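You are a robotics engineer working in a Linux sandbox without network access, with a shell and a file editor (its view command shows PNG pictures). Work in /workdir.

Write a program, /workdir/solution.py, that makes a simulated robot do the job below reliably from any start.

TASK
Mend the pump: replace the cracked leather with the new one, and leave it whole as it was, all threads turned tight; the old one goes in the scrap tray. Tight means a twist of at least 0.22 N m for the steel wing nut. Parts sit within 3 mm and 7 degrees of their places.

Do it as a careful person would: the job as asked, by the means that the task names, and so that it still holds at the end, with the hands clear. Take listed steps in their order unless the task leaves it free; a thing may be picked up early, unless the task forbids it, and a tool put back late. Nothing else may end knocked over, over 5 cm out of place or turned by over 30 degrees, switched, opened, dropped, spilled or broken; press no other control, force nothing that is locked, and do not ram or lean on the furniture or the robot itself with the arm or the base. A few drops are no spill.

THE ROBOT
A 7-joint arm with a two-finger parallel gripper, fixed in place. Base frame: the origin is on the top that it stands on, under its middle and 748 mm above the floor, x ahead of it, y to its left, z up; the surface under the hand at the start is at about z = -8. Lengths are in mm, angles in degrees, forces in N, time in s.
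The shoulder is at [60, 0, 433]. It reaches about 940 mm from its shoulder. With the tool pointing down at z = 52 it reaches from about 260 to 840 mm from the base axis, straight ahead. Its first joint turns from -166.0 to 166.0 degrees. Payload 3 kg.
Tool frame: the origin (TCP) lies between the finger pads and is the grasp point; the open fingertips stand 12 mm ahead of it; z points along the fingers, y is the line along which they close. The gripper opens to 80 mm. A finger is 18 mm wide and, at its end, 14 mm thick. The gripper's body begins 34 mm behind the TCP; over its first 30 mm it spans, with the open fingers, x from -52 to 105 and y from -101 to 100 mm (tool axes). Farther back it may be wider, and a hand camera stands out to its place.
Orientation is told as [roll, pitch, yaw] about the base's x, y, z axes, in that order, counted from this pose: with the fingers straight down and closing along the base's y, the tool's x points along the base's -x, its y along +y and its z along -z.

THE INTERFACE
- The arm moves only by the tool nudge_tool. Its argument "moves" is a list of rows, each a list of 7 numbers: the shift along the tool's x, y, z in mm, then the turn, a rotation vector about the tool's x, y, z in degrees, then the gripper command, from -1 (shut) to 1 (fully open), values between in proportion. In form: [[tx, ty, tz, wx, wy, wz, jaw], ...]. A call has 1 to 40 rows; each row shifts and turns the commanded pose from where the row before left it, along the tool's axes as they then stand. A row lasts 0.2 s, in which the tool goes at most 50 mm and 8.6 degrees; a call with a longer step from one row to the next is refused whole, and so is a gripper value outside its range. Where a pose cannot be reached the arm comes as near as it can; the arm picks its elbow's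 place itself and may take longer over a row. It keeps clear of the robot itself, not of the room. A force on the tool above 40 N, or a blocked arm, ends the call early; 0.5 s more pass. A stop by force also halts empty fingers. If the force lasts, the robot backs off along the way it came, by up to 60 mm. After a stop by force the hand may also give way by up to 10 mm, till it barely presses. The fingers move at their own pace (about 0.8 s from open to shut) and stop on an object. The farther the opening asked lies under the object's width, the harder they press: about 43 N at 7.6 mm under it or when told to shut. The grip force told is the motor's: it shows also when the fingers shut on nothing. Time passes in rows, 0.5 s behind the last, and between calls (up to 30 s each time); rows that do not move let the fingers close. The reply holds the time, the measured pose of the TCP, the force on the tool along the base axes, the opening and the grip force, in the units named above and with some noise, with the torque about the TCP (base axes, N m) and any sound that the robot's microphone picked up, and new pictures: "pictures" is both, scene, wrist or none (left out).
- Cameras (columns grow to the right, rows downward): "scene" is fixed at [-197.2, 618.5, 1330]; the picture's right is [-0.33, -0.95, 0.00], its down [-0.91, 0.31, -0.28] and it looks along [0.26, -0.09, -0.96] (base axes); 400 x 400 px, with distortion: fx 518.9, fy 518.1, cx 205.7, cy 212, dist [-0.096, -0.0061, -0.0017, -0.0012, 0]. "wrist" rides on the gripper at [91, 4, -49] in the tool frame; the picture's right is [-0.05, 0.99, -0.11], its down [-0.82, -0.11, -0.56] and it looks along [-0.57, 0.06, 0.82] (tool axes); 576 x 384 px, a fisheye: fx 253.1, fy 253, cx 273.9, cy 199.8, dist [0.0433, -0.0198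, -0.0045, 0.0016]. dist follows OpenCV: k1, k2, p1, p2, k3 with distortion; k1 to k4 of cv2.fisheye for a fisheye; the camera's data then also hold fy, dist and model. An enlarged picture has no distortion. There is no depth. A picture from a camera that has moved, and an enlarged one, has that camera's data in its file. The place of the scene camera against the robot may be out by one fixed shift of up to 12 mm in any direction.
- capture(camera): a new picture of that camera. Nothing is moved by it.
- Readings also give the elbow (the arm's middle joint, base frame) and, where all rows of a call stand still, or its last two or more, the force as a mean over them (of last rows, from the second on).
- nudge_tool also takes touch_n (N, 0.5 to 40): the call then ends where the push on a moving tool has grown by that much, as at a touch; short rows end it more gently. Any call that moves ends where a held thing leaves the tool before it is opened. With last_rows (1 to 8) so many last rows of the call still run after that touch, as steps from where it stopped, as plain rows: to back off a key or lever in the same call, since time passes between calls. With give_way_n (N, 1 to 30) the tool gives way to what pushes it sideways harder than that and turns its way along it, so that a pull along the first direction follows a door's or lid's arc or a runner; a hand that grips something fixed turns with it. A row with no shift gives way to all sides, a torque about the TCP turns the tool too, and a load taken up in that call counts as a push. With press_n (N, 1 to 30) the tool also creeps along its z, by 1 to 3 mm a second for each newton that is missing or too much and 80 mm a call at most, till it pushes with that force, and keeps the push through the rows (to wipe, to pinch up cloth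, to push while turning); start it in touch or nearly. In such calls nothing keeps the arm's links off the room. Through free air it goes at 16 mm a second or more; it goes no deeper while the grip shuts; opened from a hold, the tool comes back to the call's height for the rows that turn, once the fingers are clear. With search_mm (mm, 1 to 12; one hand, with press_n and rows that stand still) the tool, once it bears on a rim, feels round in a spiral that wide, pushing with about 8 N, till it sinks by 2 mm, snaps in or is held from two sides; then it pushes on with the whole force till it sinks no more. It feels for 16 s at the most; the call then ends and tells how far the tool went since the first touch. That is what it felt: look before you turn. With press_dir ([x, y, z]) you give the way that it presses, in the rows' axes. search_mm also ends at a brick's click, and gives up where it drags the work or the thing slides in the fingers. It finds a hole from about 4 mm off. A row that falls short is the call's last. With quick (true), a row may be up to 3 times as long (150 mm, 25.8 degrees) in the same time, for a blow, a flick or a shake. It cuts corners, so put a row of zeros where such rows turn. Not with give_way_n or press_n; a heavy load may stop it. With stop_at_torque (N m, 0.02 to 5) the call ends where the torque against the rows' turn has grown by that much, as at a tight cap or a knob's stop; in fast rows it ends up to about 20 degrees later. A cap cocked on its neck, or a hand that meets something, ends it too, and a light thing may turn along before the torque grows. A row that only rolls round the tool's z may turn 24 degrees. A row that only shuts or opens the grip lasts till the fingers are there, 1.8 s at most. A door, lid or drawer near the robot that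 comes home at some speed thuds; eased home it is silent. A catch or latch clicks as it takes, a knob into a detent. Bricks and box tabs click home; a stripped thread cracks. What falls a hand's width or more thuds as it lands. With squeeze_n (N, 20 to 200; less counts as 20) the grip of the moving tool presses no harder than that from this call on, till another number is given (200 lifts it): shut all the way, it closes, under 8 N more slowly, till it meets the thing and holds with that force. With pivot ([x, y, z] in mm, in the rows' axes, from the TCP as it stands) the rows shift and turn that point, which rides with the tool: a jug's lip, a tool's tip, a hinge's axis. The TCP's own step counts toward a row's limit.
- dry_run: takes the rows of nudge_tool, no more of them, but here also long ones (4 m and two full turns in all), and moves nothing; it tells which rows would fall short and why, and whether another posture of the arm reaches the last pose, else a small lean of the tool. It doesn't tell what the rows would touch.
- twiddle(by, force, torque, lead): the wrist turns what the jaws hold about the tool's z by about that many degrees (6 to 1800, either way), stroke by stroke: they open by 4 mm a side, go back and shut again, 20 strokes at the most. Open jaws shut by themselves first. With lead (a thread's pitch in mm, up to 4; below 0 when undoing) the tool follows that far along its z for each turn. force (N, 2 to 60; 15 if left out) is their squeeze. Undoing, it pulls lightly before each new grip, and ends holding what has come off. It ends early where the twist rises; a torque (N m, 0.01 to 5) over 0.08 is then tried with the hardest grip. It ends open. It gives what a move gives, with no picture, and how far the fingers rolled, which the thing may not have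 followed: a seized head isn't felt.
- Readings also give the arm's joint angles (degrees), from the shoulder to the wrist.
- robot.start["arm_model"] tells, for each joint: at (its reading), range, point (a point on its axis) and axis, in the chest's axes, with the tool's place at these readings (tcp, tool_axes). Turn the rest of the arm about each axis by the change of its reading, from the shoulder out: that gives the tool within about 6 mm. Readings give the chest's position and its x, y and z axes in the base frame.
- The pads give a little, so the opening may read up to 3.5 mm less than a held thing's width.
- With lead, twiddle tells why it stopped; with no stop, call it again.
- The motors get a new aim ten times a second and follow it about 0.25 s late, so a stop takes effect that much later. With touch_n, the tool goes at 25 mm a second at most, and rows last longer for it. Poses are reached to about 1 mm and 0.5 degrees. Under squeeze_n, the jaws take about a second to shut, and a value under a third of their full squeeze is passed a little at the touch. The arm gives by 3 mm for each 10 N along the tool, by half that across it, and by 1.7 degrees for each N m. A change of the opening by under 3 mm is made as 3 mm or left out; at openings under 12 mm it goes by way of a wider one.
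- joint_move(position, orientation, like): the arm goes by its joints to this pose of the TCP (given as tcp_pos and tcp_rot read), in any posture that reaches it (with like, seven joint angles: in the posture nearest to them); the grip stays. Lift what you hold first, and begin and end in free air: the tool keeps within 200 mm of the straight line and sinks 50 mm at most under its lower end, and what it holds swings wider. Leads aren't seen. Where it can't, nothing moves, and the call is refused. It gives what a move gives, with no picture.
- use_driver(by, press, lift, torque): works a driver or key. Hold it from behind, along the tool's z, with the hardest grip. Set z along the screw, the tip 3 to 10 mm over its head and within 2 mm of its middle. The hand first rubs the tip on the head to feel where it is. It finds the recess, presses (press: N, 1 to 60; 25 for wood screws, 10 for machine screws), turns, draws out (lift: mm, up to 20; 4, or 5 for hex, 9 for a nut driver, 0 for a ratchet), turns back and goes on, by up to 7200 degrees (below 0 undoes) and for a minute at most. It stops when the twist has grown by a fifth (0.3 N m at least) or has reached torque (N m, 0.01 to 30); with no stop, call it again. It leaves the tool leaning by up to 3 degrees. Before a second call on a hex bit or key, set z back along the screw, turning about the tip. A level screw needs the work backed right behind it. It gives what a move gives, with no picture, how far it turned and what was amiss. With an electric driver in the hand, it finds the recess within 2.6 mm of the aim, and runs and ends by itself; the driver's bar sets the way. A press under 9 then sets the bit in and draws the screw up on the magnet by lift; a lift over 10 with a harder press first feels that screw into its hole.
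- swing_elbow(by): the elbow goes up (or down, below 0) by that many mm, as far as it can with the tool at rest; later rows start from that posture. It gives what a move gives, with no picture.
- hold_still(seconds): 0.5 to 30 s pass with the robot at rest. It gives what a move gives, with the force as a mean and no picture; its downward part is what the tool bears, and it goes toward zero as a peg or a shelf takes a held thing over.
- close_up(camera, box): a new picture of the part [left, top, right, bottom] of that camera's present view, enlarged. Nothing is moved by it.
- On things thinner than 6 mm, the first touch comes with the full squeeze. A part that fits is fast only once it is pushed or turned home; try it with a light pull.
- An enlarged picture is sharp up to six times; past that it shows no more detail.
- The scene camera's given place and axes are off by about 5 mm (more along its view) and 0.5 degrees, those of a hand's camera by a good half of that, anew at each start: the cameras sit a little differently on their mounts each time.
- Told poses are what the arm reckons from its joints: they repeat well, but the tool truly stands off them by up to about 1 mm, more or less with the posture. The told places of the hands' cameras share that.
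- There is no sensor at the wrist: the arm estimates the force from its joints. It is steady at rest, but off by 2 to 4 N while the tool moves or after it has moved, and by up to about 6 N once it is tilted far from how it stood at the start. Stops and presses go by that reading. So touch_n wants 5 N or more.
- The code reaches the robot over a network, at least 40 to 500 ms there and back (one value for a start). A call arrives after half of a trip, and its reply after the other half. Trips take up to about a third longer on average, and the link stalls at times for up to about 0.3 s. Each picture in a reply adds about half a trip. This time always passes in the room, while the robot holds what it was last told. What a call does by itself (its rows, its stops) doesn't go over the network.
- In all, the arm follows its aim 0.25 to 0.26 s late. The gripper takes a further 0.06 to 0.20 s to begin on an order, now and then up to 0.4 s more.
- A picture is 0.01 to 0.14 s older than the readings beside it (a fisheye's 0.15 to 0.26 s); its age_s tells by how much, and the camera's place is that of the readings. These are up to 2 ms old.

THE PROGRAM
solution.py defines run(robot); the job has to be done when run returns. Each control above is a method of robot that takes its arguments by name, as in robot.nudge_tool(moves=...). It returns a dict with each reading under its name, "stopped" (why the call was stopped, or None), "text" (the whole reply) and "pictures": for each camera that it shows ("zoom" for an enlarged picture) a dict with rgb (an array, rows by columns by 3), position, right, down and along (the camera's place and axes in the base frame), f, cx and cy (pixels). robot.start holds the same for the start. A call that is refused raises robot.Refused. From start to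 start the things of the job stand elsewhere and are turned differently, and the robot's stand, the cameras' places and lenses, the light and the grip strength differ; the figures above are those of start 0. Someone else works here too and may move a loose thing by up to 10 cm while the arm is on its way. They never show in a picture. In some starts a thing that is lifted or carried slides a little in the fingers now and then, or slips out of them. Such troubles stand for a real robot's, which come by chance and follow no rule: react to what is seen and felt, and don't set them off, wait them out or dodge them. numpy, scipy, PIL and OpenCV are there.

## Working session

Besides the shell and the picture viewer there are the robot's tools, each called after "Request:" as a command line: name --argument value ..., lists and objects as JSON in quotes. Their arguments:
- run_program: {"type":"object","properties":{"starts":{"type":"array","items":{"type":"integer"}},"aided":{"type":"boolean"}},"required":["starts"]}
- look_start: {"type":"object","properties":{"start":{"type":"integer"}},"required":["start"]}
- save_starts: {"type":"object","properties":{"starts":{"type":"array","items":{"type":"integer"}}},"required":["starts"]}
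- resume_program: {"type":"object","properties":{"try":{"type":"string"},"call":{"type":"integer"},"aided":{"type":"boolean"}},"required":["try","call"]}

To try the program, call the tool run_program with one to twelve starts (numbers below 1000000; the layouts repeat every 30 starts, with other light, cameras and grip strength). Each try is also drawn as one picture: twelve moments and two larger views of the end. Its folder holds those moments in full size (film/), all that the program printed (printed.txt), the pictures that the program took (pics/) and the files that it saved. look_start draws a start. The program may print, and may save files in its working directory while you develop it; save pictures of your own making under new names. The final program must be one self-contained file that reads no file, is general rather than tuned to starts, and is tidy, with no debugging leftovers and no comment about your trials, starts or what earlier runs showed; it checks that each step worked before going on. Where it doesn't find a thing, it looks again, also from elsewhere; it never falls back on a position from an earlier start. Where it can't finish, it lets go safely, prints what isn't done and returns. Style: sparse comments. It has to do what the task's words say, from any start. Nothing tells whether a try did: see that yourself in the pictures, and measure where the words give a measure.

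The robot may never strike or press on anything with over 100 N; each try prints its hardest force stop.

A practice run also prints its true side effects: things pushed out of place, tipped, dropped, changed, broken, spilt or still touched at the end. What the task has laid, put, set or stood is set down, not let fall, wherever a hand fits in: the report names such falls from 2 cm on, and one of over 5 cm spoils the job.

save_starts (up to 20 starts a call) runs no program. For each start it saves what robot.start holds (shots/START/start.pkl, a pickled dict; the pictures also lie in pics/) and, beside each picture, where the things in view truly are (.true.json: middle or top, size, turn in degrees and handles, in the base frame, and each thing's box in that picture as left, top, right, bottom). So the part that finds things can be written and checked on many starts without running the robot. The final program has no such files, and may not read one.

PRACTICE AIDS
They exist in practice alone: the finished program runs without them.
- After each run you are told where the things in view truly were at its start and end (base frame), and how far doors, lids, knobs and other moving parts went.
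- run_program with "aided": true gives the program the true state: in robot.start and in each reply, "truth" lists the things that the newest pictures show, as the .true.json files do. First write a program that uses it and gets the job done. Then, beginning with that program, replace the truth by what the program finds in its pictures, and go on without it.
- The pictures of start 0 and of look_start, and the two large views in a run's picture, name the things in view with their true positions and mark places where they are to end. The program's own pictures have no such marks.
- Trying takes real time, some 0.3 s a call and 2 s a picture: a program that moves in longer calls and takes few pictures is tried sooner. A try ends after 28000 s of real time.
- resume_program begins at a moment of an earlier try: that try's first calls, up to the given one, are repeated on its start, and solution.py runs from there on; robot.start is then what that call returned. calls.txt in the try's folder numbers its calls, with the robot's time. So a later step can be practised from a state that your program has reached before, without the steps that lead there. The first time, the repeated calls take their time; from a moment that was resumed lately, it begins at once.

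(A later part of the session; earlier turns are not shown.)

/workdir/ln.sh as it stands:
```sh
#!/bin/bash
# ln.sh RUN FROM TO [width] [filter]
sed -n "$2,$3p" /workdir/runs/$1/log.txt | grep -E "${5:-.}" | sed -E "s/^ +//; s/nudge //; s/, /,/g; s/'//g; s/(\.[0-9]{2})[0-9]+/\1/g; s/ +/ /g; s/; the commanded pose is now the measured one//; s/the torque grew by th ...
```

```bash
cd /workdir && ./ln.sh 032_start3 944 1290 170 'LOC|!!|> (seek|examine|inspect)|= ' | head -120
```

```text
!! DROP second wing nut row 35 of 39
!! Lost the second wing nut is not where it should be
> seek second wing nut
> examine second wing nut
LOC 91 NUT moved [26.7 4.3 3.1] [686,689] sup 0.21 err [92.7 39.3 8.5] yaw 4.1 tilt 0.0/0 cpu 0.8
LOC 92 NUT moved [-13.6 -22.1 -0.2] [686,689] sup 0.27 err [61.8 28.3 4.7] yaw 57.2 tilt 82.9/0 cpu 2.2
> inspect second wing nut
LOC 93 NUT held [-9.2 -6. -5.4] [692,695] sup 0.30 err [62.1 26.6 1.2] yaw 54.2 tilt 79.9/0 cpu 0.3
LOC 94 NUT held [-9.7 -3.5 1. ] [692,695] sup 0.28 err [62.1 27.3 3.3] yaw 52.5 tilt 83.9/0 cpu 0.3
LOC 95 NUT held [-9.8 -4.1 -3.1] [692,695] sup 0.28 err [62. 27.2 1.8] yaw 52.3 tilt 81.1/0 cpu 0.3
> examine second wing nut
LOC 96 NUT moved [-18.9 46.2 5.9] [698,701] sup 0.27 err [-122.9 251.2 11.3] yaw 3.5 tilt 0.0/0 cpu 1.3
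LOC 97 NUT moved [38.7 11.9 0.3] [698,701] sup 0.26 err [-72.6 235.1 5.2] yaw -16.2 tilt 82.5/0 cpu 4.5
> examine second wing nut
LOC 98 NUT moved [43. -2.5 -9.9] [704,707] sup 0.23 err [ 63.3 -16.2 -27.5] yaw 7.0 tilt 0.0/90 cpu 0.4
LOC 99 NUT moved [-53.2 -16.9 -4.5] [704,707] sup 0.00 err [-32.9 -30.6 -23.9] yaw 52.0 tilt 90.0/90 cpu 0.2
> examine second wing nut
LOC 100 NUT moved [48.4 26.9 5.2] [710,713] sup 0.21 err [ 72. 9.9 113.3] yaw 1.5 tilt 0.0/90 cpu 1.4
LOC 101 NUT moved [-26. -44.7 1.9] [710,713] sup 0.21 err [-12.7 -53.2 107.6] yaw -26.5 tilt 92.7/90 cpu 4.6
> examine second wing nut
LOC 102 NUT moved [ 21.8 -18.9 -3.7] [716,719] sup 0.22 err [ 21.2 -18.3 -0. ] yaw 73.8 tilt 0.0/90 cpu 1.6
LOC 103 NUT moved [ -7.1 -18.1 0.3] [716,719] sup 0.47 err [ 0.7 -0.5 1.9] yaw -0.2 tilt 91.2/90 cpu 4.9
> inspect second wing nut
LOC 104 NUT held [-8.6 -6.1 1.3] [722,725] sup 0.49 err [ 0.6 -0.4 2.9] yaw -1.1 tilt 91.3/90 cpu 0.5
LOC 105 NUT held [-8.5 -6.3 0.2] [722,725] sup 0.50 err [ 0.6 -0.4 2.9] yaw -1.2 tilt 91.2/90 cpu 0.5
LOC 106 NUT held [-8.6 -6.3 0.2] [722,725] sup 0.50 err [ 0.6 -0.4 2.9] yaw -1.2 tilt 91.2/90 cpu 0.5
> examine second wing nut
LOC 107 NUT moved [-36.6 38.4 6.2] [728,731] sup 0.21 err [-1.3 -6.4 9.9] yaw 35.2 tilt 0.0/90 cpu 1.5
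LOC 108 NUT moved [-44.5 -39.9 10.1] [728,731] sup 0.26 err [-13.4 -64.4 11.5] yaw 75.5 tilt 91.9/90 cpu 4.7
> examine second wing nut
LOC 109 NUT moved [25.3 24.7 -7.7] [734,737] sup 0.22 err [ 4.9 -27.4 76.9] yaw 78.1 tilt 0.0/90 cpu 1.6
LOC 110 NUT moved [-26.8 -16.9 -9.9] [734,737] sup 0.22 err [-36.9 -60.7 73.4] yaw -51.2 tilt 86.8/90 cpu 4.9
> examine second wing nut
LOC 111 NUT moved [-34. -7.6 -4.4] [740,743] sup 0.18 err [-54.5 -59.7 12.6] yaw -57.1 tilt 0.0/90 cpu 1.4
LOC 112 NUT moved [ -0.4 -34.9 -3.5] [740,743] sup 0.27 err [-20.5 -65.7 11.3] yaw 49.9 tilt 92.1/90 cpu 4.7
> examine second wing nut
LOC 113 NUT moved [ 11.7 -27. 2.5] [746,749] sup 0.22 err [-64.6 -86.3 6.2] yaw 62.1 tilt 0.0/90 cpu 1.5
LOC 114 NUT moved [35.4 5.8 7.6] [746,749] sup 0.24 err [-31.7 -48.2 10.2] yaw -68.2 tilt 85.5/90 cpu 5.0
> examine second wing nut
LOC 115 NUT moved [-21.6 15.4 4.7] [752,755] sup 0.18 err [-61.9 -89.3 8.4] yaw -36.1 tilt 0.0/90 cpu 1.6
LOC 116 NUT moved [39.8 27.9 3.6] [752,755] sup 0.24 err [ -8.8 -59.6 6.1] yaw -77.2 tilt 86.6/90 cpu 4.8
> examine second wing nut
LOC 117 NUT moved [ 1.3 -7.1 0.2] [758,761] sup 0.18 err [-63.2 -94.3 108.3] yaw -25.5 tilt 0.0/90 cpu 1.4
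LOC 118 NUT moved [-19. -55.6 -9.3] [758,761] sup 0.22 err [ -75.2 -125.5 97.9] yaw 0.4 tilt 84.8/90 cpu 4.5
> examine second wing nut
LOC 119 NUT moved [ 12.8 -54.7 -5. ] [764,767] sup 0.21 err [129. 11.2 -22.7] yaw -84.1 tilt 0.0/90 cpu 0.9
LOC 120 NUT moved [ 16. -26.1 -6.7] [764,767] sup 0.24 err [125.7 58.9 -25.9] yaw 89.5 tilt 88.2/90 cpu 3.3
> examine second wing nut
LOC 121 NUT moved [-20. 46. -9.4] [770,773] sup 0.11 err [-229. -202. -27.] yaw 12.4 tilt 0.0/90 cpu 1.6
LOC 122 NUT moved [ 12.4 -29.9 -7.2] [770,773] sup 0.15 err [-203.5 -259.2 -26.5] yaw -87.8 tilt 88.9/90 cpu 4.9
> examine second wing nut
LOC 123 NUT moved [ 46.8 -1.6 -11.3] [776,779] sup 0.12 err [-207.2 -199.6 -28.9] yaw -82.1 tilt 0.0/90 cpu 1.5
LOC 124 NUT moved [-7.6 5.5 -7.1] [776,779] sup 0.20 err [-254.7 -189.9 -25.7] yaw -87.3 tilt 85.7/90 cpu 4.8
> examine second wing nut
LOC 125 NUT moved [ 0.9 -49.2 -2.4] [782,785] sup 0.14 err [-308.1 -302.2 -19.9] yaw -81.5 tilt 0.0/90 cpu 1.5
LOC 126 NUT moved [ 4.7 -33.5 4.4] [782,785] sup 0.25 err [-311.9 -282.9 -12.8] yaw 4.3 tilt 77.4/90 cpu 4.8
> examine second wing nut
LOC 127 NUT moved [24.5 14.1 0.6] [788,791] sup 0.19 err [119.8 0.4 -17. ] yaw -88.4 tilt 0.0/90 cpu 1.3
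LOC 128 NUT moved [ 6.9 -8.9 -6. ] [788,791] sup 0.20 err [101.4 -1.4 -24. ] yaw 57.1 tilt 82.4/90 cpu 4.1
> examine second wing nut
LOC 129 NUT moved [34.3 25.3 2.8] [794,797] sup 0.21 err [-20.3 11.6 -14.7] yaw 72.1 tilt 0.0/90 cpu 0.6
LOC 130 NUT moved [10.2 7.7 -4.9] [794,797] sup 0.25 err [-38. -3.7 -25.1] yaw 90.0 tilt 94.0/90 cpu 1.5
> examine second wing nut
LOC 131 NUT moved [31.4 18.1 -3.1] [800,803] sup 0.17 err [ 51.7 -70.5 -20.6] yaw -88.5 tilt 0.0/90 cpu 0.7
LOC 132 NUT moved [-25.5 -36.4 -7.1] [800,803] sup 0.36 err [ -11.9 -106.3 -26.1] yaw -88.1 tilt 87.2/90 cpu 1.4
> inspect second wing nut
LOC 133 NUT held [11.4 -3.5 -9.4] [806,809] sup 0.49 err [ -7.1 -101.6 -34.2] yaw 88.7 tilt 83.5/90 cpu 0.2
LOC 134 NUT held [ 6.6 -8.2 -1.3] [806,809] sup 0.48 err [ -7. -101.5 -34.3] yaw 89.2 tilt 83.5/90 cpu 0.2
LOC 135 NUT held [ 6.6 -8.4 0.4] [806,809] sup 0.48 err [ -7. -101.7 -32.8] yaw 89.9 tilt 83.9/90 cpu 0.2
> examine second wing nut
LOC 136 NUT moved [34.7 28.2 -1.9] [812,815] sup 0.23 err [ 55. 89.6 -19.4] yaw -89.0 tilt 0.0/90 cpu 1.5
LOC 137 NUT moved [-13.5 23.2 -9.2] [812,815] sup 0.40 err [81.4 17.1 -3.5] yaw -29.9 tilt 77.9/0 cpu 4.5
> inspect second wing nut
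LOC 138 NUT held [ 3.3 -6. -14.7] [818,821] sup 0.33 err [ 80. 19.8 -14.3] yaw -32.6 tilt 69.0/0 cpu 0.3
LOC 139 NUT held [ 2.5 -8.9 -2.4] [818,821] sup 0.29 err [ 78.4 19.5 -12. ] yaw -32.5 tilt 63.9/0 cpu 0.2
LOC 140 NUT held [ 3.6 -8. -5.4] [818,821] sup 0.28 err [ 78.2 19.7 -11.8] yaw -31.9 tilt 58.6/0 cpu 0.2
> examine second wing nut
LOC 141 NUT moved [ 31.1 -23. -5.2] [824,827] sup 0.15 err [ 126.4 -111.7 -22.8] yaw -82.2 tilt 0.0/90 cpu 1.5
LOC 142 NUT moved [-16.9 31.5 5.2] [824,827] sup 0.28 err [ 69.3 -44. -19. ] yaw -49.5 tilt 116.4/90 cpu 4.8
> inspect second wing nut
LOC 143 NUT held [6.7 1.9 2.5] [830,833] sup 0.26 err [ 66.2 -42.4 -20.6] yaw -44.5 tilt 112.8/90 cpu 0.3
LOC 144 NUT held [ 8.6 1.2 -6.9] [830,833] sup 0.21 err [ 64.5 -42. -30.3] yaw -40.8 tilt 105.3/90 cpu 0.2
LOC 145 NUT held [10.6 0.8 4.4] [830,833] sup 0.21 err [ 64.9 -42.2 -28.7] yaw -40.1 tilt 105.3/90 cpu 0.1
> examine second wing nut
LOC 146 NUT moved [-40.9 27.5 -2.6] [836,839] sup 0.22 err [ 54.4 88.8 -20.2] yaw 87.0 tilt 0.0/90 cpu 1.3
LOC 147 NUT moved [3. 8.4 0.2] [836,839] sup 0.24 err [106.8 75.1 -22.7] yaw -71.4 tilt 108.8/90 cpu 4.2
> examine second wing nut
LOC 148 NUT moved [-24. -3.3 6.1] [842,845] sup 0.22 err [-78.7 -92. -11.4] yaw 49.1 tilt 0.0/90 cpu 0.4
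LOC 149 NUT moved [-52.7 -17.8 -1.1] [842,845] sup 0.13 err [-101.9 -104.9 -21.1] yaw 83.5 tilt 92.8/90 cpu 0.3
> examine second wing nut
LOC 150 NUT moved [27.1 47.5 -0.2] [848,851] sup 0.18 err [52.4 21.8 5.3] yaw 58.3 tilt 0.0/0 cpu 1.3
LOC 151 NUT moved [ 49. 17. -12.2] [848,851] sup 0.30 err [69.5 11.4 -7.6] yaw -32.9 tilt 84.8/0 cpu 4.2
> inspect second wing nut
LOC 152 NUT held [ 10.7 -4.1 -14. ] [854,857] sup 0.32 err [ 74.8 16.5 -21.1] yaw -30.5 tilt 86.9/0 cpu 0.3
LOC 153 NUT held [ 6.1 -7.7 -9.4] [854,857] sup 0.29 err [ 75.5 17.8 -29.5] yaw -30.1 tilt 85.0/0 cpu 0.2
LOC 154 NUT held [ 5.9 -9.4 3.9] [854,857] sup 0.35 err [ 76. 17.6 -25. ] yaw -30.4 tilt 86.5/0 cpu 0.2
> examine second wing nut
LOC 155 NUT moved [ 23.8 -41.5 -8.1] [860,863] sup 0.18 err [194.1 -55.1 -25.6] yaw -61.5 tilt 0.0/90 cpu 1.6
LOC 156 NUT moved [ 45.4 -16.8 -3. ] [860,863] sup 0.22 err [223.3 -26.5 -25.8] yaw -81.2 tilt 108.4/90 cpu 5.0
> examine second wing nut
LOC 157 NUT moved [ 41.6 -18.3 -10.1] [866,869] sup 0.10 err [-88. -32. -27.7] yaw -80.4 tilt 0.0/90 cpu 1.5
LOC 158 NUT moved [-38.5 -7.6 3.6] [866,869] sup 0.37 err [-97.3 -92.6 9.1] yaw 1.2 tilt 79.3/0 cpu 4.9
> inspect second wing nut
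LOC 159 NUT held [13.7 3.8 -5.1] [872,875] sup 0.31 err [-92.7 -83.5 5. ] yaw -0.4 tilt 84.7/0 cpu 0.2
LOC 160 NUT held [15.1 5.8 -6.8] [872,875] sup 0.37 err [-86.6 -72.6 0.6] yaw -1.1 tilt 76.9/0 cpu 0.1
LOC 161 NUT held [17. 4.7 6.4] [872,875] sup 0.36 err [-78.5 -62.7 9.4] yaw -0.3 tilt 77.1/0 cpu 0.1
> examine second wing nut
LOC 162 NUT moved [ 7.6 51. 3.3] [878,881] sup 0.23 err [ 28. -112.6 -14.3] yaw 23.8 tilt 0.0/90 cpu 1.6
LOC 163 NUT moved [12.8 34.1 2.2] [878,881] sup 0.27 err [ 26.4 -110.7 -16.6] yaw -88.7 tilt 86.9/90 cpu 4.9
> examine second wing nut
LOC 164 NUT moved [-36.6 -0.8 6.2] [884,887] sup 0.22 err [63.7 48.5 11.6] yaw -88.5 tilt 0.0/0 cpu 0.8
LOC 165 NUT moved [ 2.2 -35.8 0.1] [884,887] sup 0.27 err [92.9 28. 6.1] yaw 8.6 tilt 76.6/0 cpu 2.5
> examine second wing nut
LOC 166 NUT moved [40. 4.2 -6.8] [890,893] sup 0.17 err [ 135.3 -159.4 -24.4] yaw -53.8 tilt 0.0/90 cpu 1.5
LOC 167 NUT moved [-42.1 -31.6 -10.7] [890,893] sup 0.18 err [ 46. -176.9 -28.7] yaw -85.3 tilt 82.2/90 cpu 4.9
> examine second wing nut
LOC 168 NUT moved [13.8 -1.7 -6.4] [896,899] sup 0.24 err [109.1 134.6 -24. ] yaw -86.0 tilt 0.0/90 cpu 1.5
LOC 169 NUT moved [ 13.2 -54.7 -6.9] [896,899] sup 0.32 err [111.9 82.2 -26.5] yaw 70.4 tilt 90.8/90 cpu 4.2
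> inspect second wing nut
LOC 170 NUT held [-2.5 6. -6. ] [902,905] sup 0.39 err [113.1 79.4 -27.9] yaw 77.9 tilt 64.2/90 cpu 0.3
```

View /workdir/runs/032_start3/film.png

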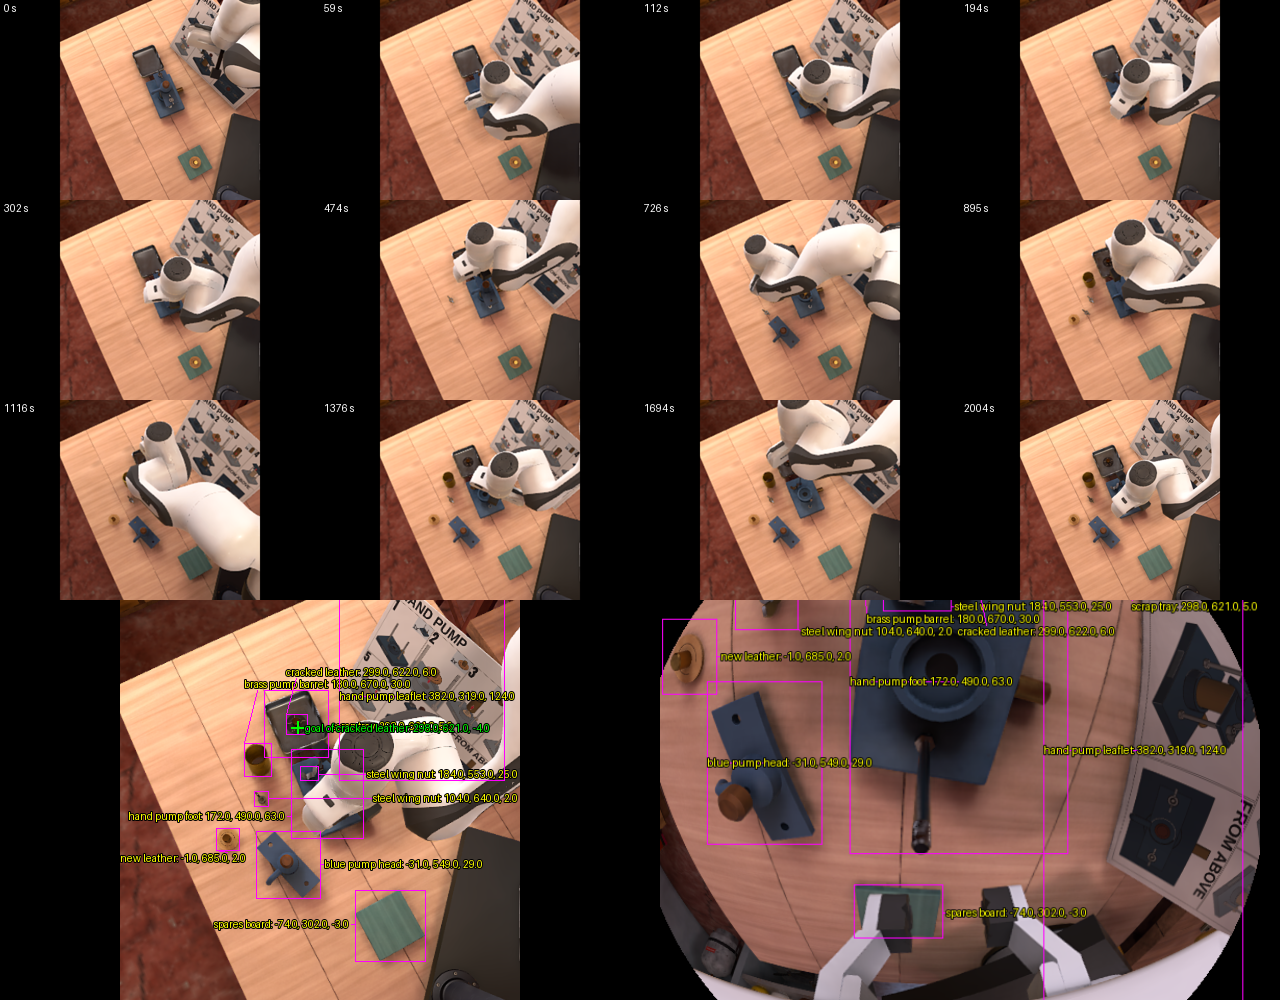

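```bash
cd /workdir && cat dev/dv.py dev/show.py && cd dev && python3 show.py 032_start3:106,135
```

```text
import sys,json,glob,pickle,time,os
for f in sorted(glob.glob('/workdir/src/*.py')): exec(compile(open(f).read(),f,'exec'))
from PIL import Image
np.set_printoptions(precision=2,suppress=True,linewidth=160)
def truth(n):
    T={}
    for c in('scene','wrist'):
        for t in json.load(open(f'/workdir/shots/{n}/pics/000_{c}.true.json'))['things']:T[t['name']]=t
    return T
def load(f):
    p=json.load(open(f[:-4]+'.json'));p['rgb']=np.array(Image.open(f).convert('RGB'));return p
def draw(v,items,k=1,text=None,most=100000):
    im=cv2.resize(v.rgb,None,fx=k,fy=k,interpolation=cv2.INTER_CUBIC);im=(255*(im/255)**0.8).astype(np.uint8)
    for i,(s,p) in enumerate(items):
        idx,px,n=v.outline(s,p,items[:i]+items[i+1:],most)
        for q in px[v.shows(px)]: cv2.circle(im,tuple(np.round(((q+.5)*k-.5)*16).astype(int).tolist()),10,(0,255,0),-1,cv2.LINE_AA,4)
    if text is not None:cv2.putText(im,str(text),(4,20),0,.6,(255,0,0),2)
    return im
def save(ims,nc,f='/workdir/v/a.png',k=1):
    h=max(i.shape[0] for i in ims);w=max(i.shape[1] for i in ims)
    W=np.zeros((h*((len(ims)+nc-1)//nc),w*nc,3),np.uint8)
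    for j,i in enumerate(ims): W[j//nc*h:j//nc*h+i.shape[0],j%nc*w:j%nc*w+i.shape[1]]=i
    Image.fromarray(cv2.resize(W,None,fx=k,fy=k,interpolation=cv2.INTER_AREA)).save(f)
def survey(f):
    d=pickle.load(open(f,'rb'));V=[]
    for pic,p,R in d['w']:
        v=View(pic,Pose(*d['m']));v.tool=Pose(p,R);v.blockers=[(HAND,v.tool),(finger_shape(d['o']),v.tool)];V.append(v)
    return V,Pose(*d['pump']),View(d['scene'])

def rec(run):
    R=pickle.load(open(f'/workdir/runs/{run}/rec.pkl','rb'));P=lambda t:t and Pose(*t)
    def get(i):
        x=dict(R[i]);V=[]
        for d,cam,tool in x['views']:
            f=picfile(run,d['n'])
            v=View(dict(d,rgb=np.array(Image.open(f).convert('RGB'))));v.camera=P(cam);v.tool=P(tool)
            if tool:v.blockers=[(HAND,v.tool),(finger_shape(x['o']),v.tool)]
            if 'blockers' in x:v.blockers+=[(globals()[s],P(p)) for s,p in x['blockers'][len(V)]]
            else:v.blockers+=[(STAND,ORIGIN)]
            V.append(v)
        x.update(views=V,name=x['shape'],shape=globals()[x['shape']],poses=[P(p) for p in x['poses']],others=[(globals()[s],P(p)) for s,p in x['others']],frame=P(x['frame']),pose=P(x['pose']))
        return type('R',(),x)
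    return R,get

def picfile(run,n):
    C=[int(l.split()[0]) for l in open(f'/workdir/runs/{run}/calls.txt') if 'capture' in l or 'close_up' in l]
    F=sorted([f for f in glob.glob(f'/workdir/runs/{run}/pics/*.png') if '/000_' not in f],key=lambda f:int(os.path.basename(f).split('_')[0]))
    return F[C.index(n)]

def wide(run,calls,o=30):
    R,get=rec(run);x=get(1);v0=x.views[0];mount=v0.told.inverse()@v0.camera;br=v0.tool.inverse()@v0.told;V=[]
    for n in calls:
        v=View(load(picfile(run,n)),mount);v.tool=v.told@br.inverse();v.blockers=[(HAND,v.tool),(finger_shape(o),v.tool),(STAND,ORIGIN)];V.append(v)
    return V
from dv import *
ims=[]
for a in sys.argv[1:]:
    run,I=a.split(':');R,get=rec(run)
    for i in I.split(','):
        x=get(int(i.split('.')[0]));v=x.views[int(i.split('.')[1]) if '.' in i else -1]
        ims.append(draw(v,[(x.shape,x.pose)]+[o for o in x.others if 0],text='%s %s %.2f'%(run,i,x.support)) if 0 else None)
        v.blockers=v.blockers+x.others
        ims[-1]=draw(v,[(x.shape,x.pose)],text='%s %s %.2f'%(run,i,x.support))
save(ims,3,k=.75)Traceback (most recent call last):
  File "/workdir/dev/show.py", line 6, in <module>
    x=get(int(i.split('.')[0]));v=x.views[int(i.split('.')[1]) if '.' in i else -1]
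  File "/workdir/dev/dv.py", line 35, in get
    f=picfile(run,d['n'])
  File "/workdir/dev/dv.py", line 48, in picfile
    return F[C.index(n)]
             ~~~~~~~^^^
ValueError: 722 is not in list
```

View /workdir/v/a.png

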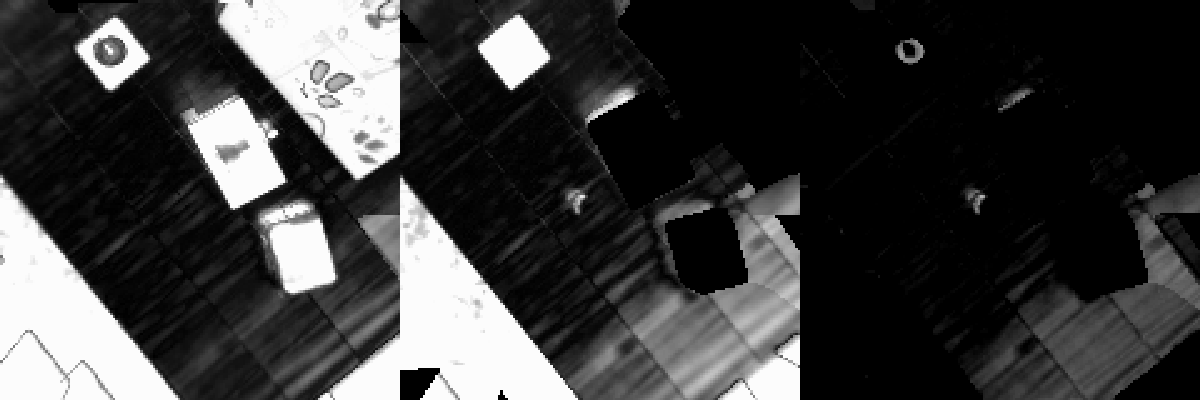

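```bash
cd /workdir && cat src/50_fit.py src/40_view.py
```

```text
# ---------------------------------------------------------------- finding shapes in pictures

def grid_of(reach, step, rise=0.0, rise_step=None):
    """Shifts that fill a disc, or a drum if they also rise."""
    def ticks(extent, gap):
        return gap * np.arange(-int(extent / gap), int(extent / gap) + 1)

    shifts = np.array(list(itertools.product(ticks(reach, step), ticks(reach, step), ticks(rise, rise_step or step))))
    return shifts[np.hypot(shifts[:, 0], shifts[:, 1]) <= reach + step / 2].astype(float)


def search(views, shape, poses, shifts, slack, others=()):
    """Each pose at the shift where its edges best meet the pictures', as (score, pose), the best first."""
    found = []
    for pose in poses:
        scores, count = np.zeros(len(shifts)), 15
        for view in views:
            maps, zoom = view.edge_maps(slack * view.pixels_per_mm(pose(shape.middle)))
            index, _, normals = view.outline(shape, pose, others, most=220)
            ways = np.round(np.arctan2(normals[:, 1], normals[:, 0]) * 8 / np.pi).astype(int) % 8
            pixels = (view.project(pose(shape.points[index]) + shifts[:, None]) + 0.5) * zoom + 1
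            columns, rows = pixels.clip(0, np.array(maps.shape[:0:-1]) - 1).astype(int).transpose(2, 0, 1)
            scores += maps[ways, rows, columns].sum(1)
            count += len(index)
        found.append((scores.max() / count, pose.moved(shifts[scores.argmax()])))
    return sorted(found, key=lambda hit: -hit[0])


class Guess:
    """A pose under refinement. spread: how far shift, turn and scale may be off, in the axes of frame."""

    def __init__(self, shape, pose, views, spread, frame=None):
        self.shape, self.first, self.views, self.spread = shape, pose, views, np.array(spread, float) + 1e-5
        self.frame = frame or Pose(pose.p)
        self.change = np.zeros(7)
        self.support = 0.0

    @property
    def pose(self):
        change = Pose(self.change[:3], turn(self.change[3:6]), 1 + self.change[6])
        return self.frame @ change @ self.frame.inverse() @ self.first

    def match(self, view, reach, others):
        """Edge points, the gradient of their pixels across the edge, their misfit in mm and its weight."""
        pose = self.pose
        index, pixels, normals = view.outline(self.shape, pose, others, most=900)
        shown = view.shows(pixels, 5)
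        if shown.sum() < 6:
            return None
        points, pixels, normals = pose(self.shape.points[index[shown]]), pixels[shown], normals[shown]
        gradient = np.stack([np.sum(normals * (view.project(points + step) - pixels), 1) * 10
                             for step in 0.1 * np.eye(3)], 1)
        scale = np.linalg.norm(gradient, axis=1) + 1e-9
        reach = np.clip(reach * np.median(scale), 1, 25)
        misfit, clear = view.nearest_edges(pixels, normals, reach)
        noise = np.hypot(0.7, 0.17 * scale)
        weight = clear / (1 + (misfit / (0.7 * reach)) ** 2) / (3 * noise)
        return points, gradient, misfit, weight, clear / (1 + (misfit / (1.8 * noise)) ** 4)


def motion_rows(points, gradient, frame):
    lever = points - frame.p
    return np.hstack([gradient @ frame.R, np.radians(np.cross(lever, gradient)) @ frame.R,
                      np.sum(lever * gradient, 1, keepdims=True)])


def fit(guesses, reaches, others=(), mount=None):
    """Pulls the guesses' edges onto the pictures', and with them the guess of the camera's mount if given."""
    unknowns = [*guesses, mount] if mount else guesses
    stiffness = np.concatenate([guess.spread for guess in unknowns]) ** -2
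    for reach in reaches:
        normal = np.diag(stiffness)
        pull = -stiffness * np.concatenate([guess.change for guess in unknowns])
        for i, guess in enumerate(guesses):
            around = [*others, *[(other.shape, other.pose) for other in guesses if other is not guess]]
            agreement = [np.zeros(8)]
            for view in guess.views:
                matched = guess.match(view, reach, around)
                if matched:
                    points, gradient, misfit, weight, agrees = matched
                    rows = np.zeros((len(points), len(pull)))
                    rows[:, 7 * i:7 * i + 7] = motion_rows(points, gradient, guess.frame)
                    if mount:
                        rows[:, -7:] = -motion_rows(points, gradient, view.camera)
                    rows *= weight[:, None]
                    normal += rows.T @ rows
                    pull += rows.T @ (weight * misfit)
                    agreement.append(agrees)
            agreement = np.concatenate(agreement)
            guess.support = float(agreement.sum() / max(len(agreement), 60 * len(guess.views)))
        for guess, step in zip(unknowns, np.linalg.solve(normal, pull).reshape(-1, 7)):
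            guess.change += step
        for view in mount.views if mount else ():
            view.camera = view.told @ mount.pose


def locate(views, shape, poses, shifts, slack, spread, others=(), frame=None, tries=2):
    """Searches for a shape and refines the likeliest hits; gives the guess that the pictures support best."""
    guesses = [Guess(shape, pose, views, spread, frame)
               for _, pose in search(views, shape, poses, shifts, slack, others)[:tries]]
    for guess in guesses:
        fit([guess], np.maximum(slack * np.array([1.5, 1.5, 1, 1, 0.6, 0.4, 0.3]), 0.35), others)
    return max(guesses, key=lambda guess: guess.support)


def table_grid(z):
    x, y = np.meshgrid(np.arange(-450, 950, CELL), np.arange(-950, 950, CELL))
    return np.dstack([x, y, np.full_like(x, z)])


def blobs(points, values, seen, size):
    """The grid's points where the values stand out over a patch of that size, the plainest first."""
    def mean(width):
        cover = cv2.GaussianBlur(seen.astype(np.float32), (0, 0), width / CELL)
        return cv2.GaussianBlur((values * seen).astype(np.float32), (0, 0), width / CELL) / (cover + 1e-3), cover

    (inner, cover), (outer, _) = mean(0.25 * size), mean(0.8 * size)
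    contrast = (inner - outer) * cover
    peaks = (contrast == cv2.dilate(contrast, np.ones((9, 9)))) & (contrast > 0.01)
    peaks &= np.hypot(points[..., 0], points[..., 1]) < 900
    return points[peaks][np.argsort(-contrast[peaks])]


class TableMap:
    """How unlike bare table each cell looks, in the view that shows it most like it."""

    def __init__(self, views, centre):
        self.points = table_grid(centre[2])
        near = np.linalg.norm(self.points - centre, axis=2) < 330
        self.odd = np.full(near.shape, np.inf)
        for view in views:
            tones, seen = view.plan(self.points)
            if (seen & near).sum() > 1500:
                tones = np.log(np.exp(tones) - 15)
                some = tones[seen & near][::23]
                alike = self.difference(some[:, None] - some) < 0.1
                wood = np.median(some[alike[alike.sum(1).argmax()]], 0)
                self.odd[seen] = np.minimum(self.odd, self.difference(tones - wood))[seen]
        self.seen = np.isfinite(self.odd)
        self.odd = np.minimum(self.odd, 0.4).astype(np.float32)
        bare = cv2.medianBlur(self.odd, 3) < 0.17
        self.room = CELL * cv2.distanceTransform(bare.astype(np.uint8), cv2.DIST_L2, 5)

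    @staticmethod
    def difference(tones):
        light = tones.mean(-1, keepdims=True)
        return np.linalg.norm(tones - light, axis=-1) + 0.1 * np.abs(light[..., 0])

    def covers(self, point):
        """Whether the point lies on the table, as bare table close by shows."""
        return bool(np.any(self.room[np.linalg.norm(self.points - point, axis=2) < 125] > 30))

    def things(self, size, before=None):
        """Where something of that size stands out; with an earlier map, something that was not there then."""
        known = cv2.dilate(before.odd * before.seen, np.ones((3, 3))) if before else 0
        return blobs(self.points, (self.odd - known).clip(0), self.seen, size)


def turn_by_cut(views, pose):
    """The leather's pose turned so that the gap in its ring-shaped cut lies toward its y; None if that is hidden."""
    angles, radii = np.radians(np.arange(360)), np.arange(12.75, 19, 0.25)[:, None]
    ring = pose(np.dstack(np.broadcast_arrays(radii * np.cos(angles), radii * np.sin(angles), 4.0)))
    evidence = np.zeros(360)
    for view in views:
        tones, seen = view.plan(ring, [(WEIGHT, pose)])
        light, seen = tones.mean(2), seen[len(radii) // 2]
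        line = (np.minimum(light[:-12], light[12:]) - light[6:-6]).max(0)
        if seen.sum() > 150 and np.median(line[seen]) > 0.05:
            evidence += seen * (np.clip(line / np.median(line[seen]), 0, 0.7) - 0.35)
    gap = uniform_filter1d(evidence, 58, mode="wrap")
    return pose.moved(spin=pose.R[:, 2] * wrap(gap.argmin() - 90)) if gap.min() < -0.04 else None


# ---------------------------------------------------------------- pictures

class View:
    """A picture with its camera; mount is how the true camera sits against the told one."""

    def __init__(self, picture, mount=None):
        self.data = picture
        self.rgb = np.asarray(picture["rgb"])
        self.size = np.array(self.rgb.shape[1::-1])
        self.focal = np.array([picture["f"], picture.get("fy", picture["f"])])
        self.centre = np.array([picture["cx"], picture["cy"]])
        axes = np.array([picture["right"], picture["down"], picture["along"]], float).T
        self.told = Pose(picture["position"], Rotation.from_matrix(axes).as_matrix())
        self.camera = self.told @ mount if mount else self.told
        self.tool = None
        self.blockers = []
        self.tone = cv2.GaussianBlur(np.log(self.rgb.astype(np.float32) + 20), (0, 0), 1.0)
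        self._edge_maps = {}

    def project(self, points, camera=None):
        camera = camera or self.camera
        q = (np.asarray(points) - camera.p) @ camera.R
        xy, z = q[..., :2], q[..., 2:]
        model, k = self.data.get("model"), self.data.get("dist")
        if model == "fisheye":
            r = np.linalg.norm(xy, axis=-1, keepdims=True) + 1e-9
            t = np.arctan2(r, z)
            flat = xy * t / r * np.polyval([k[3], k[2], k[1], k[0], 1], np.minimum(t * t, 2.5))
        else:
            flat = xy / np.maximum(z, 1e-3)
            if model == "radial":
                r2 = np.minimum(np.sum(flat ** 2, -1, keepdims=True), 1.5)
                skew = np.array([k[3], k[2]])
                flat = flat * (np.polyval([k[4], k[1], k[0], 1], r2) + 2 * (flat.clip(-2, 2) @ skew)[..., None]) + r2 * skew
        return flat * self.focal + self.centre

    def shows(self, pixels, margin=3):
        inside = np.all((pixels >= margin) & (pixels <= self.size - 1 - margin), -1)
        if self.data.get("model") == "fisheye":
            inside &= np.linalg.norm(pixels - self.centre, axis=-1) < 1.11 * self.focal[0]
        return inside

    def pixels_per_mm(self, point):
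        across = unit(np.cross(point - self.camera.p, self.camera.R[:, 1]))
        return norm(self.project(point + across) - self.project(point))

    def sample(self, pixels, image=None):
        pixels = np.asarray(pixels, np.float32)
        grid = pixels.reshape(len(pixels), -1, 2)
        values = cv2.remap(self.tone if image is None else image, grid, None, cv2.INTER_LINEAR,
                           borderMode=cv2.BORDER_REPLICATE)
        return values.reshape(*pixels.shape[:-1], -1)

    def outline(self, shape, pose, others=(), most=100000):
        """Visible edge points of a shape: their indices, pixels and normals in the picture."""
        index = shape.visible(pose, self.camera.p, [*others, *self.blockers], most)
        pixels = self.project(pose(shape.points[index]))
        run = self.project(pose(shape.points[index] + 0.2 * shape.ways[index])) - pixels
        return index, pixels, unit(run[:, ::-1] * [1, -1])

    def nearest_edges(self, pixels, normals, reach):
        """Along each normal, the way to the likeliest edge and how distinct that is (0 to 1)."""
        steps = np.arange(-int(2 * reach) - 3, int(2 * reach) + 4)
        line = pixels[:, None] + steps[None, :, None] * normals[:, None]
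        aside = (normals[:, ::-1] * [1, -1])[:, None]
        strips = [self.sample(line + k * aside) for k in (-2, 0, 2)]
        profile = sum(strips) / 3
        slope = np.linalg.norm(profile[:, 2:] - profile[:, :-2], axis=2) / 2
        skew = np.linalg.norm(strips[2] - strips[0], axis=2)[:, 2:-2] / 4
        left, mid, right = slope[:, :-2], slope[:, 1:-1], slope[:, 2:]
        peak = (mid > left) & (mid >= right) & (skew < 0.5 * mid)
        place = steps[2:-2] + (0.5 * (left - right) / np.minimum(left - 2 * mid + right, -1e-9)).clip(-0.5, 0.5)
        clear = peak * mid ** 2 / (mid ** 2 + (0.012 + 2.5 * np.percentile(slope, 30)) ** 2)
        best = np.argmax(clear ** 2 * np.exp(-0.5 * (place / reach) ** 2), 1)
        rows = np.arange(len(pixels))
        return place[rows, best], clear[rows, best]

    def edge_maps(self, slack):
        """For eight directions, how near each pixel lies to such an edge; slack is in pixels."""
        level = int(np.clip(np.round(3 * np.log2(slack)), 0, 12))
        if level not in self._edge_maps:
            slack = 2 ** (level / 3)
            zoom = min(1.0, 2.2 / slack)
            tone = cv2.resize(self.tone, None, fx=zoom, fy=zoom, interpolation=cv2.INTER_AREA)
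            gx, gy = (cv2.Sobel(tone, -1, *order, scale=1 / 8) for order in ((1, 0), (0, 1)))
            along, across = np.sum(gx * gx - gy * gy, 2), 2 * np.sum(gx * gy, 2)
            power, angle = np.hypot(along, across), np.arctan2(across, along) / 2
            grid = np.dstack(np.meshgrid(np.arange(tone.shape[1]), np.arange(tone.shape[0])))
            normal = np.dstack([np.cos(angle), np.sin(angle)])
            crest = np.all([power >= self.sample(grid + side * normal, power)[..., 0] for side in (-1, 1)], 0)
            clear = crest * power / (power + (0.015 + 2.5 * np.sqrt(np.percentile(power, 35))) ** 2)
            maps = []
            for way in np.arange(8) * np.pi / 8:
                edges = (clear * np.cos(angle - way) ** 16).astype(np.float32)
                near = np.minimum(cv2.GaussianBlur(edges, (0, 0), slack * zoom) * 2.5 * slack * zoom, 1)
                maps.append(np.pad(near - cv2.GaussianBlur(near, (0, 0), 4 * slack * zoom), 1))
            self._edge_maps[level] = np.array(maps), zoom
        return self._edge_maps[level]

    def plan(self, points, others=()):
        """The tones seen at a grid of points, and which of them are in sight."""
        pixels = self.project(points)
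        seen = self.shows(pixels) & (unit(points - self.camera.p) @ self.camera.R[:, 2] > 0.3)
        for shape, place in [*others, *self.blockers]:
            seen[seen] = ~shape.hides(place, points[seen], self.camera.p, -3)
        return self.sample(pixels), seen
```

```bash
cd /workdir && sed -n 716,728p runs/032_start3/calls.txt | cut -c1-100; grep -c REFUSED runs/032_start3/log.txt; grep REFUSED runs/032_start3/log.txt | cut -c1-250| head -3; wc -l runs/032_start3/calls.txt; ls runs/032_start3/pics | wc -l; df -h /workdir | tail -1
```

```text
716 1193.8 s dry_run
717 1197.8 s nudge_tool
718 1197.9 s close_up
719 1204.5 s dry_run
720 1205.9 s nudge_tool
721 1206.0 s close_up
722 1206.1 s dry_run
723 1210.1 s nudge_tool
724 1210.2 s close_up
725 1211.8 s dry_run
726 1213.4 s nudge_tool
727 1213.5 s close_up
728 1213.7 s dry_run
1
   # 485 joint_move REFUSED it found no way there; nothing moved
1156 runs/032_start3/calls.txt
550
/dev/vda        252G  5.0G   77G   7% /
```

```bash
cd /workdir && python3 - <<'E'
s=open('dev/dv.py').read()
s=s.replace("    return F[C.index(n)]","    n-=sum(int(l.split()[1])<n for l in open(f'/workdir/runs/{run}/log.txt') if ' REFUSED ' in l)\n    return F[C.index(n)]")
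open('dev/dv.py','w').write(s)
E
cd dev && python3 show.py 032_start3:106.0,106.1,103.0,103.1,135.0,135.1
```

```text
(no output)
```

View /workdir/v/a.png

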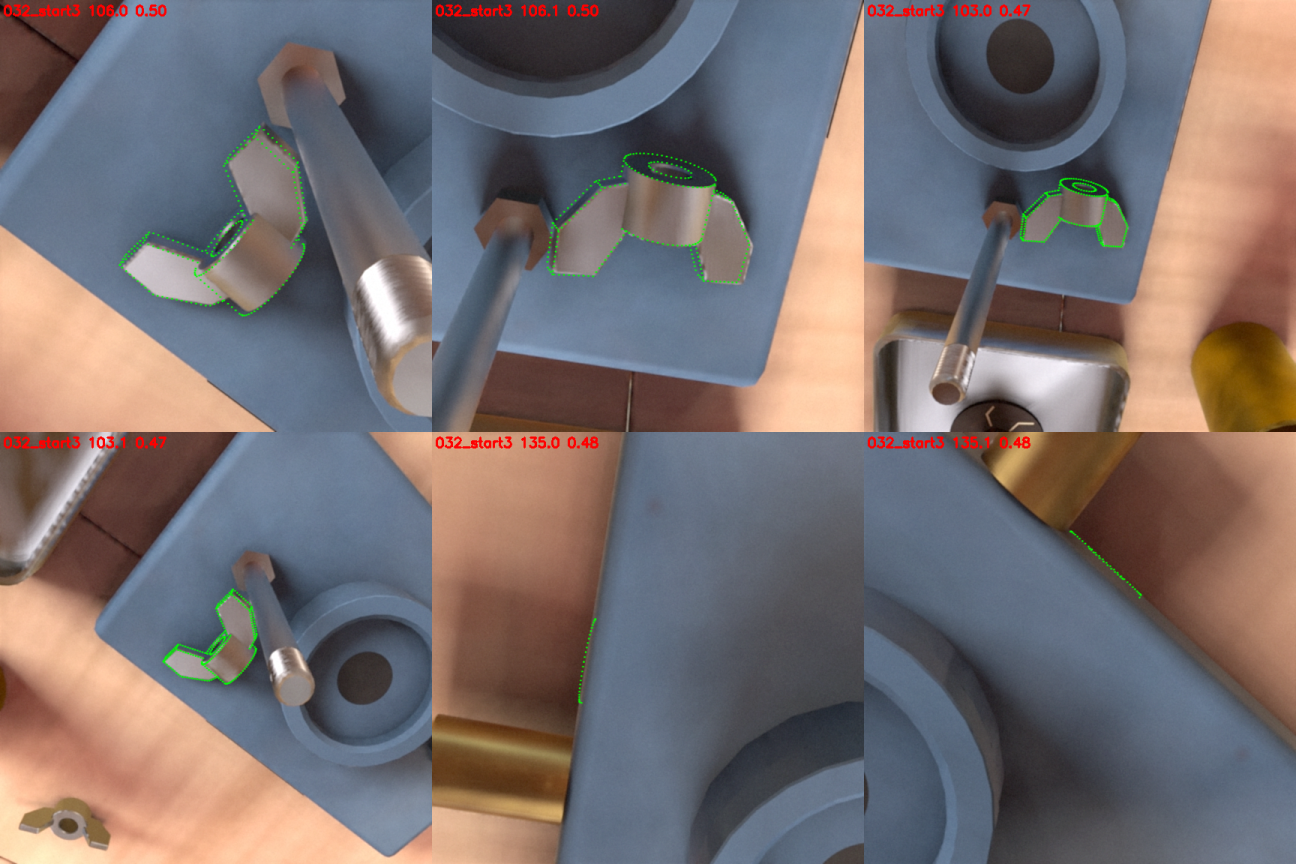

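```bash
cd /workdir; for r in 026_start7 027_start13 027_start29 029_start19 029_start21 030_start21; do echo == $r; grep -nE "left the|thud|slip|slid" runs/$r/log.txt | sed -E "s/: +/: /; s/, /,/g" | cut -c1-260 | head -3;  done
```

```text
== 026_start7
213: # 173 nudge 29  t 317.4 [505.5,358.2,145.7] [0.0,0.0,179.7] F [-1.6,-1.7,-0.1] Tz -0.07 o 0.0 g 28.5 heard: thud stopped in row 5: the held thing left the tool; the commanded pose is now the measured one
== 027_start13
465: # 350 nudge 4  t 590.0 [335.6,610.0,258.4] [-0.1,0.0,100.3] F [0.1,-0.3,0.6] Tz -0.1 o 0.0 g 26.0 heard: thud stopped in row 4: the held thing left the tool; the commanded pose is now the measured one
== 027_start29
223: # 185 nudge 10  t 355.7 [-1.9,565.4,88.0] [0.0,0.5,67.5] F [1.7,0.1,0.9] Tz -0.06 o 0.0 g 33.4 heard: thud stopped in row 9: the held thing left the tool; the commanded pose is now the measured one
== 029_start19
872: # 595 nudge 20  t 1023.1 [26.0,536.0,117.1] [0.1,-0.2,120.1] F [-0.7,0.4,-2.8] Tz -0.18 o 0.0 g 34.6 stopped in row 5: the held thing left the tool; the commanded pose is now the measured one
== 029_start21
656: # 448 nudge 16  t 761.8 [330.4,-207.8,45.6] [-0.1,0.0,-57.2] F [0.2,2.5,-0.4] Tz -0.05 o 0.0 g 25.4 stopped in row 5: the held thing left the tool; the commanded pose is now the measured one
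== 030_start21
290: # 211 nudge 10  t 378.1 [374.9,-439.8,79.9] [-0.1,0.1,133.9] F [0.7,1.5,2.0] Tz -0.2 o 27.5 g 0.0 heard: thud j1,-2,17
622: # 441 nudge 9  t 743.0 [359.7,-500.2,41.5] [0.0,-0.1,-48.6] F [0.9,2.6,0.8] Tz -0.01 o 27.5 g 0.0 heard: thud j7,-16,20
794: # 549 nudge 12 {'touch_n': 6} t 888.6 [216.5,-659.3,36.4] [0.0,0.1,-36.4] F [-0.5,1.0,1.1] Tz -0.03 o 0.0 g 28.0 stopped in row 5: the held thing left the tool; the commanded pose is now the measured one j-1,2,32
```

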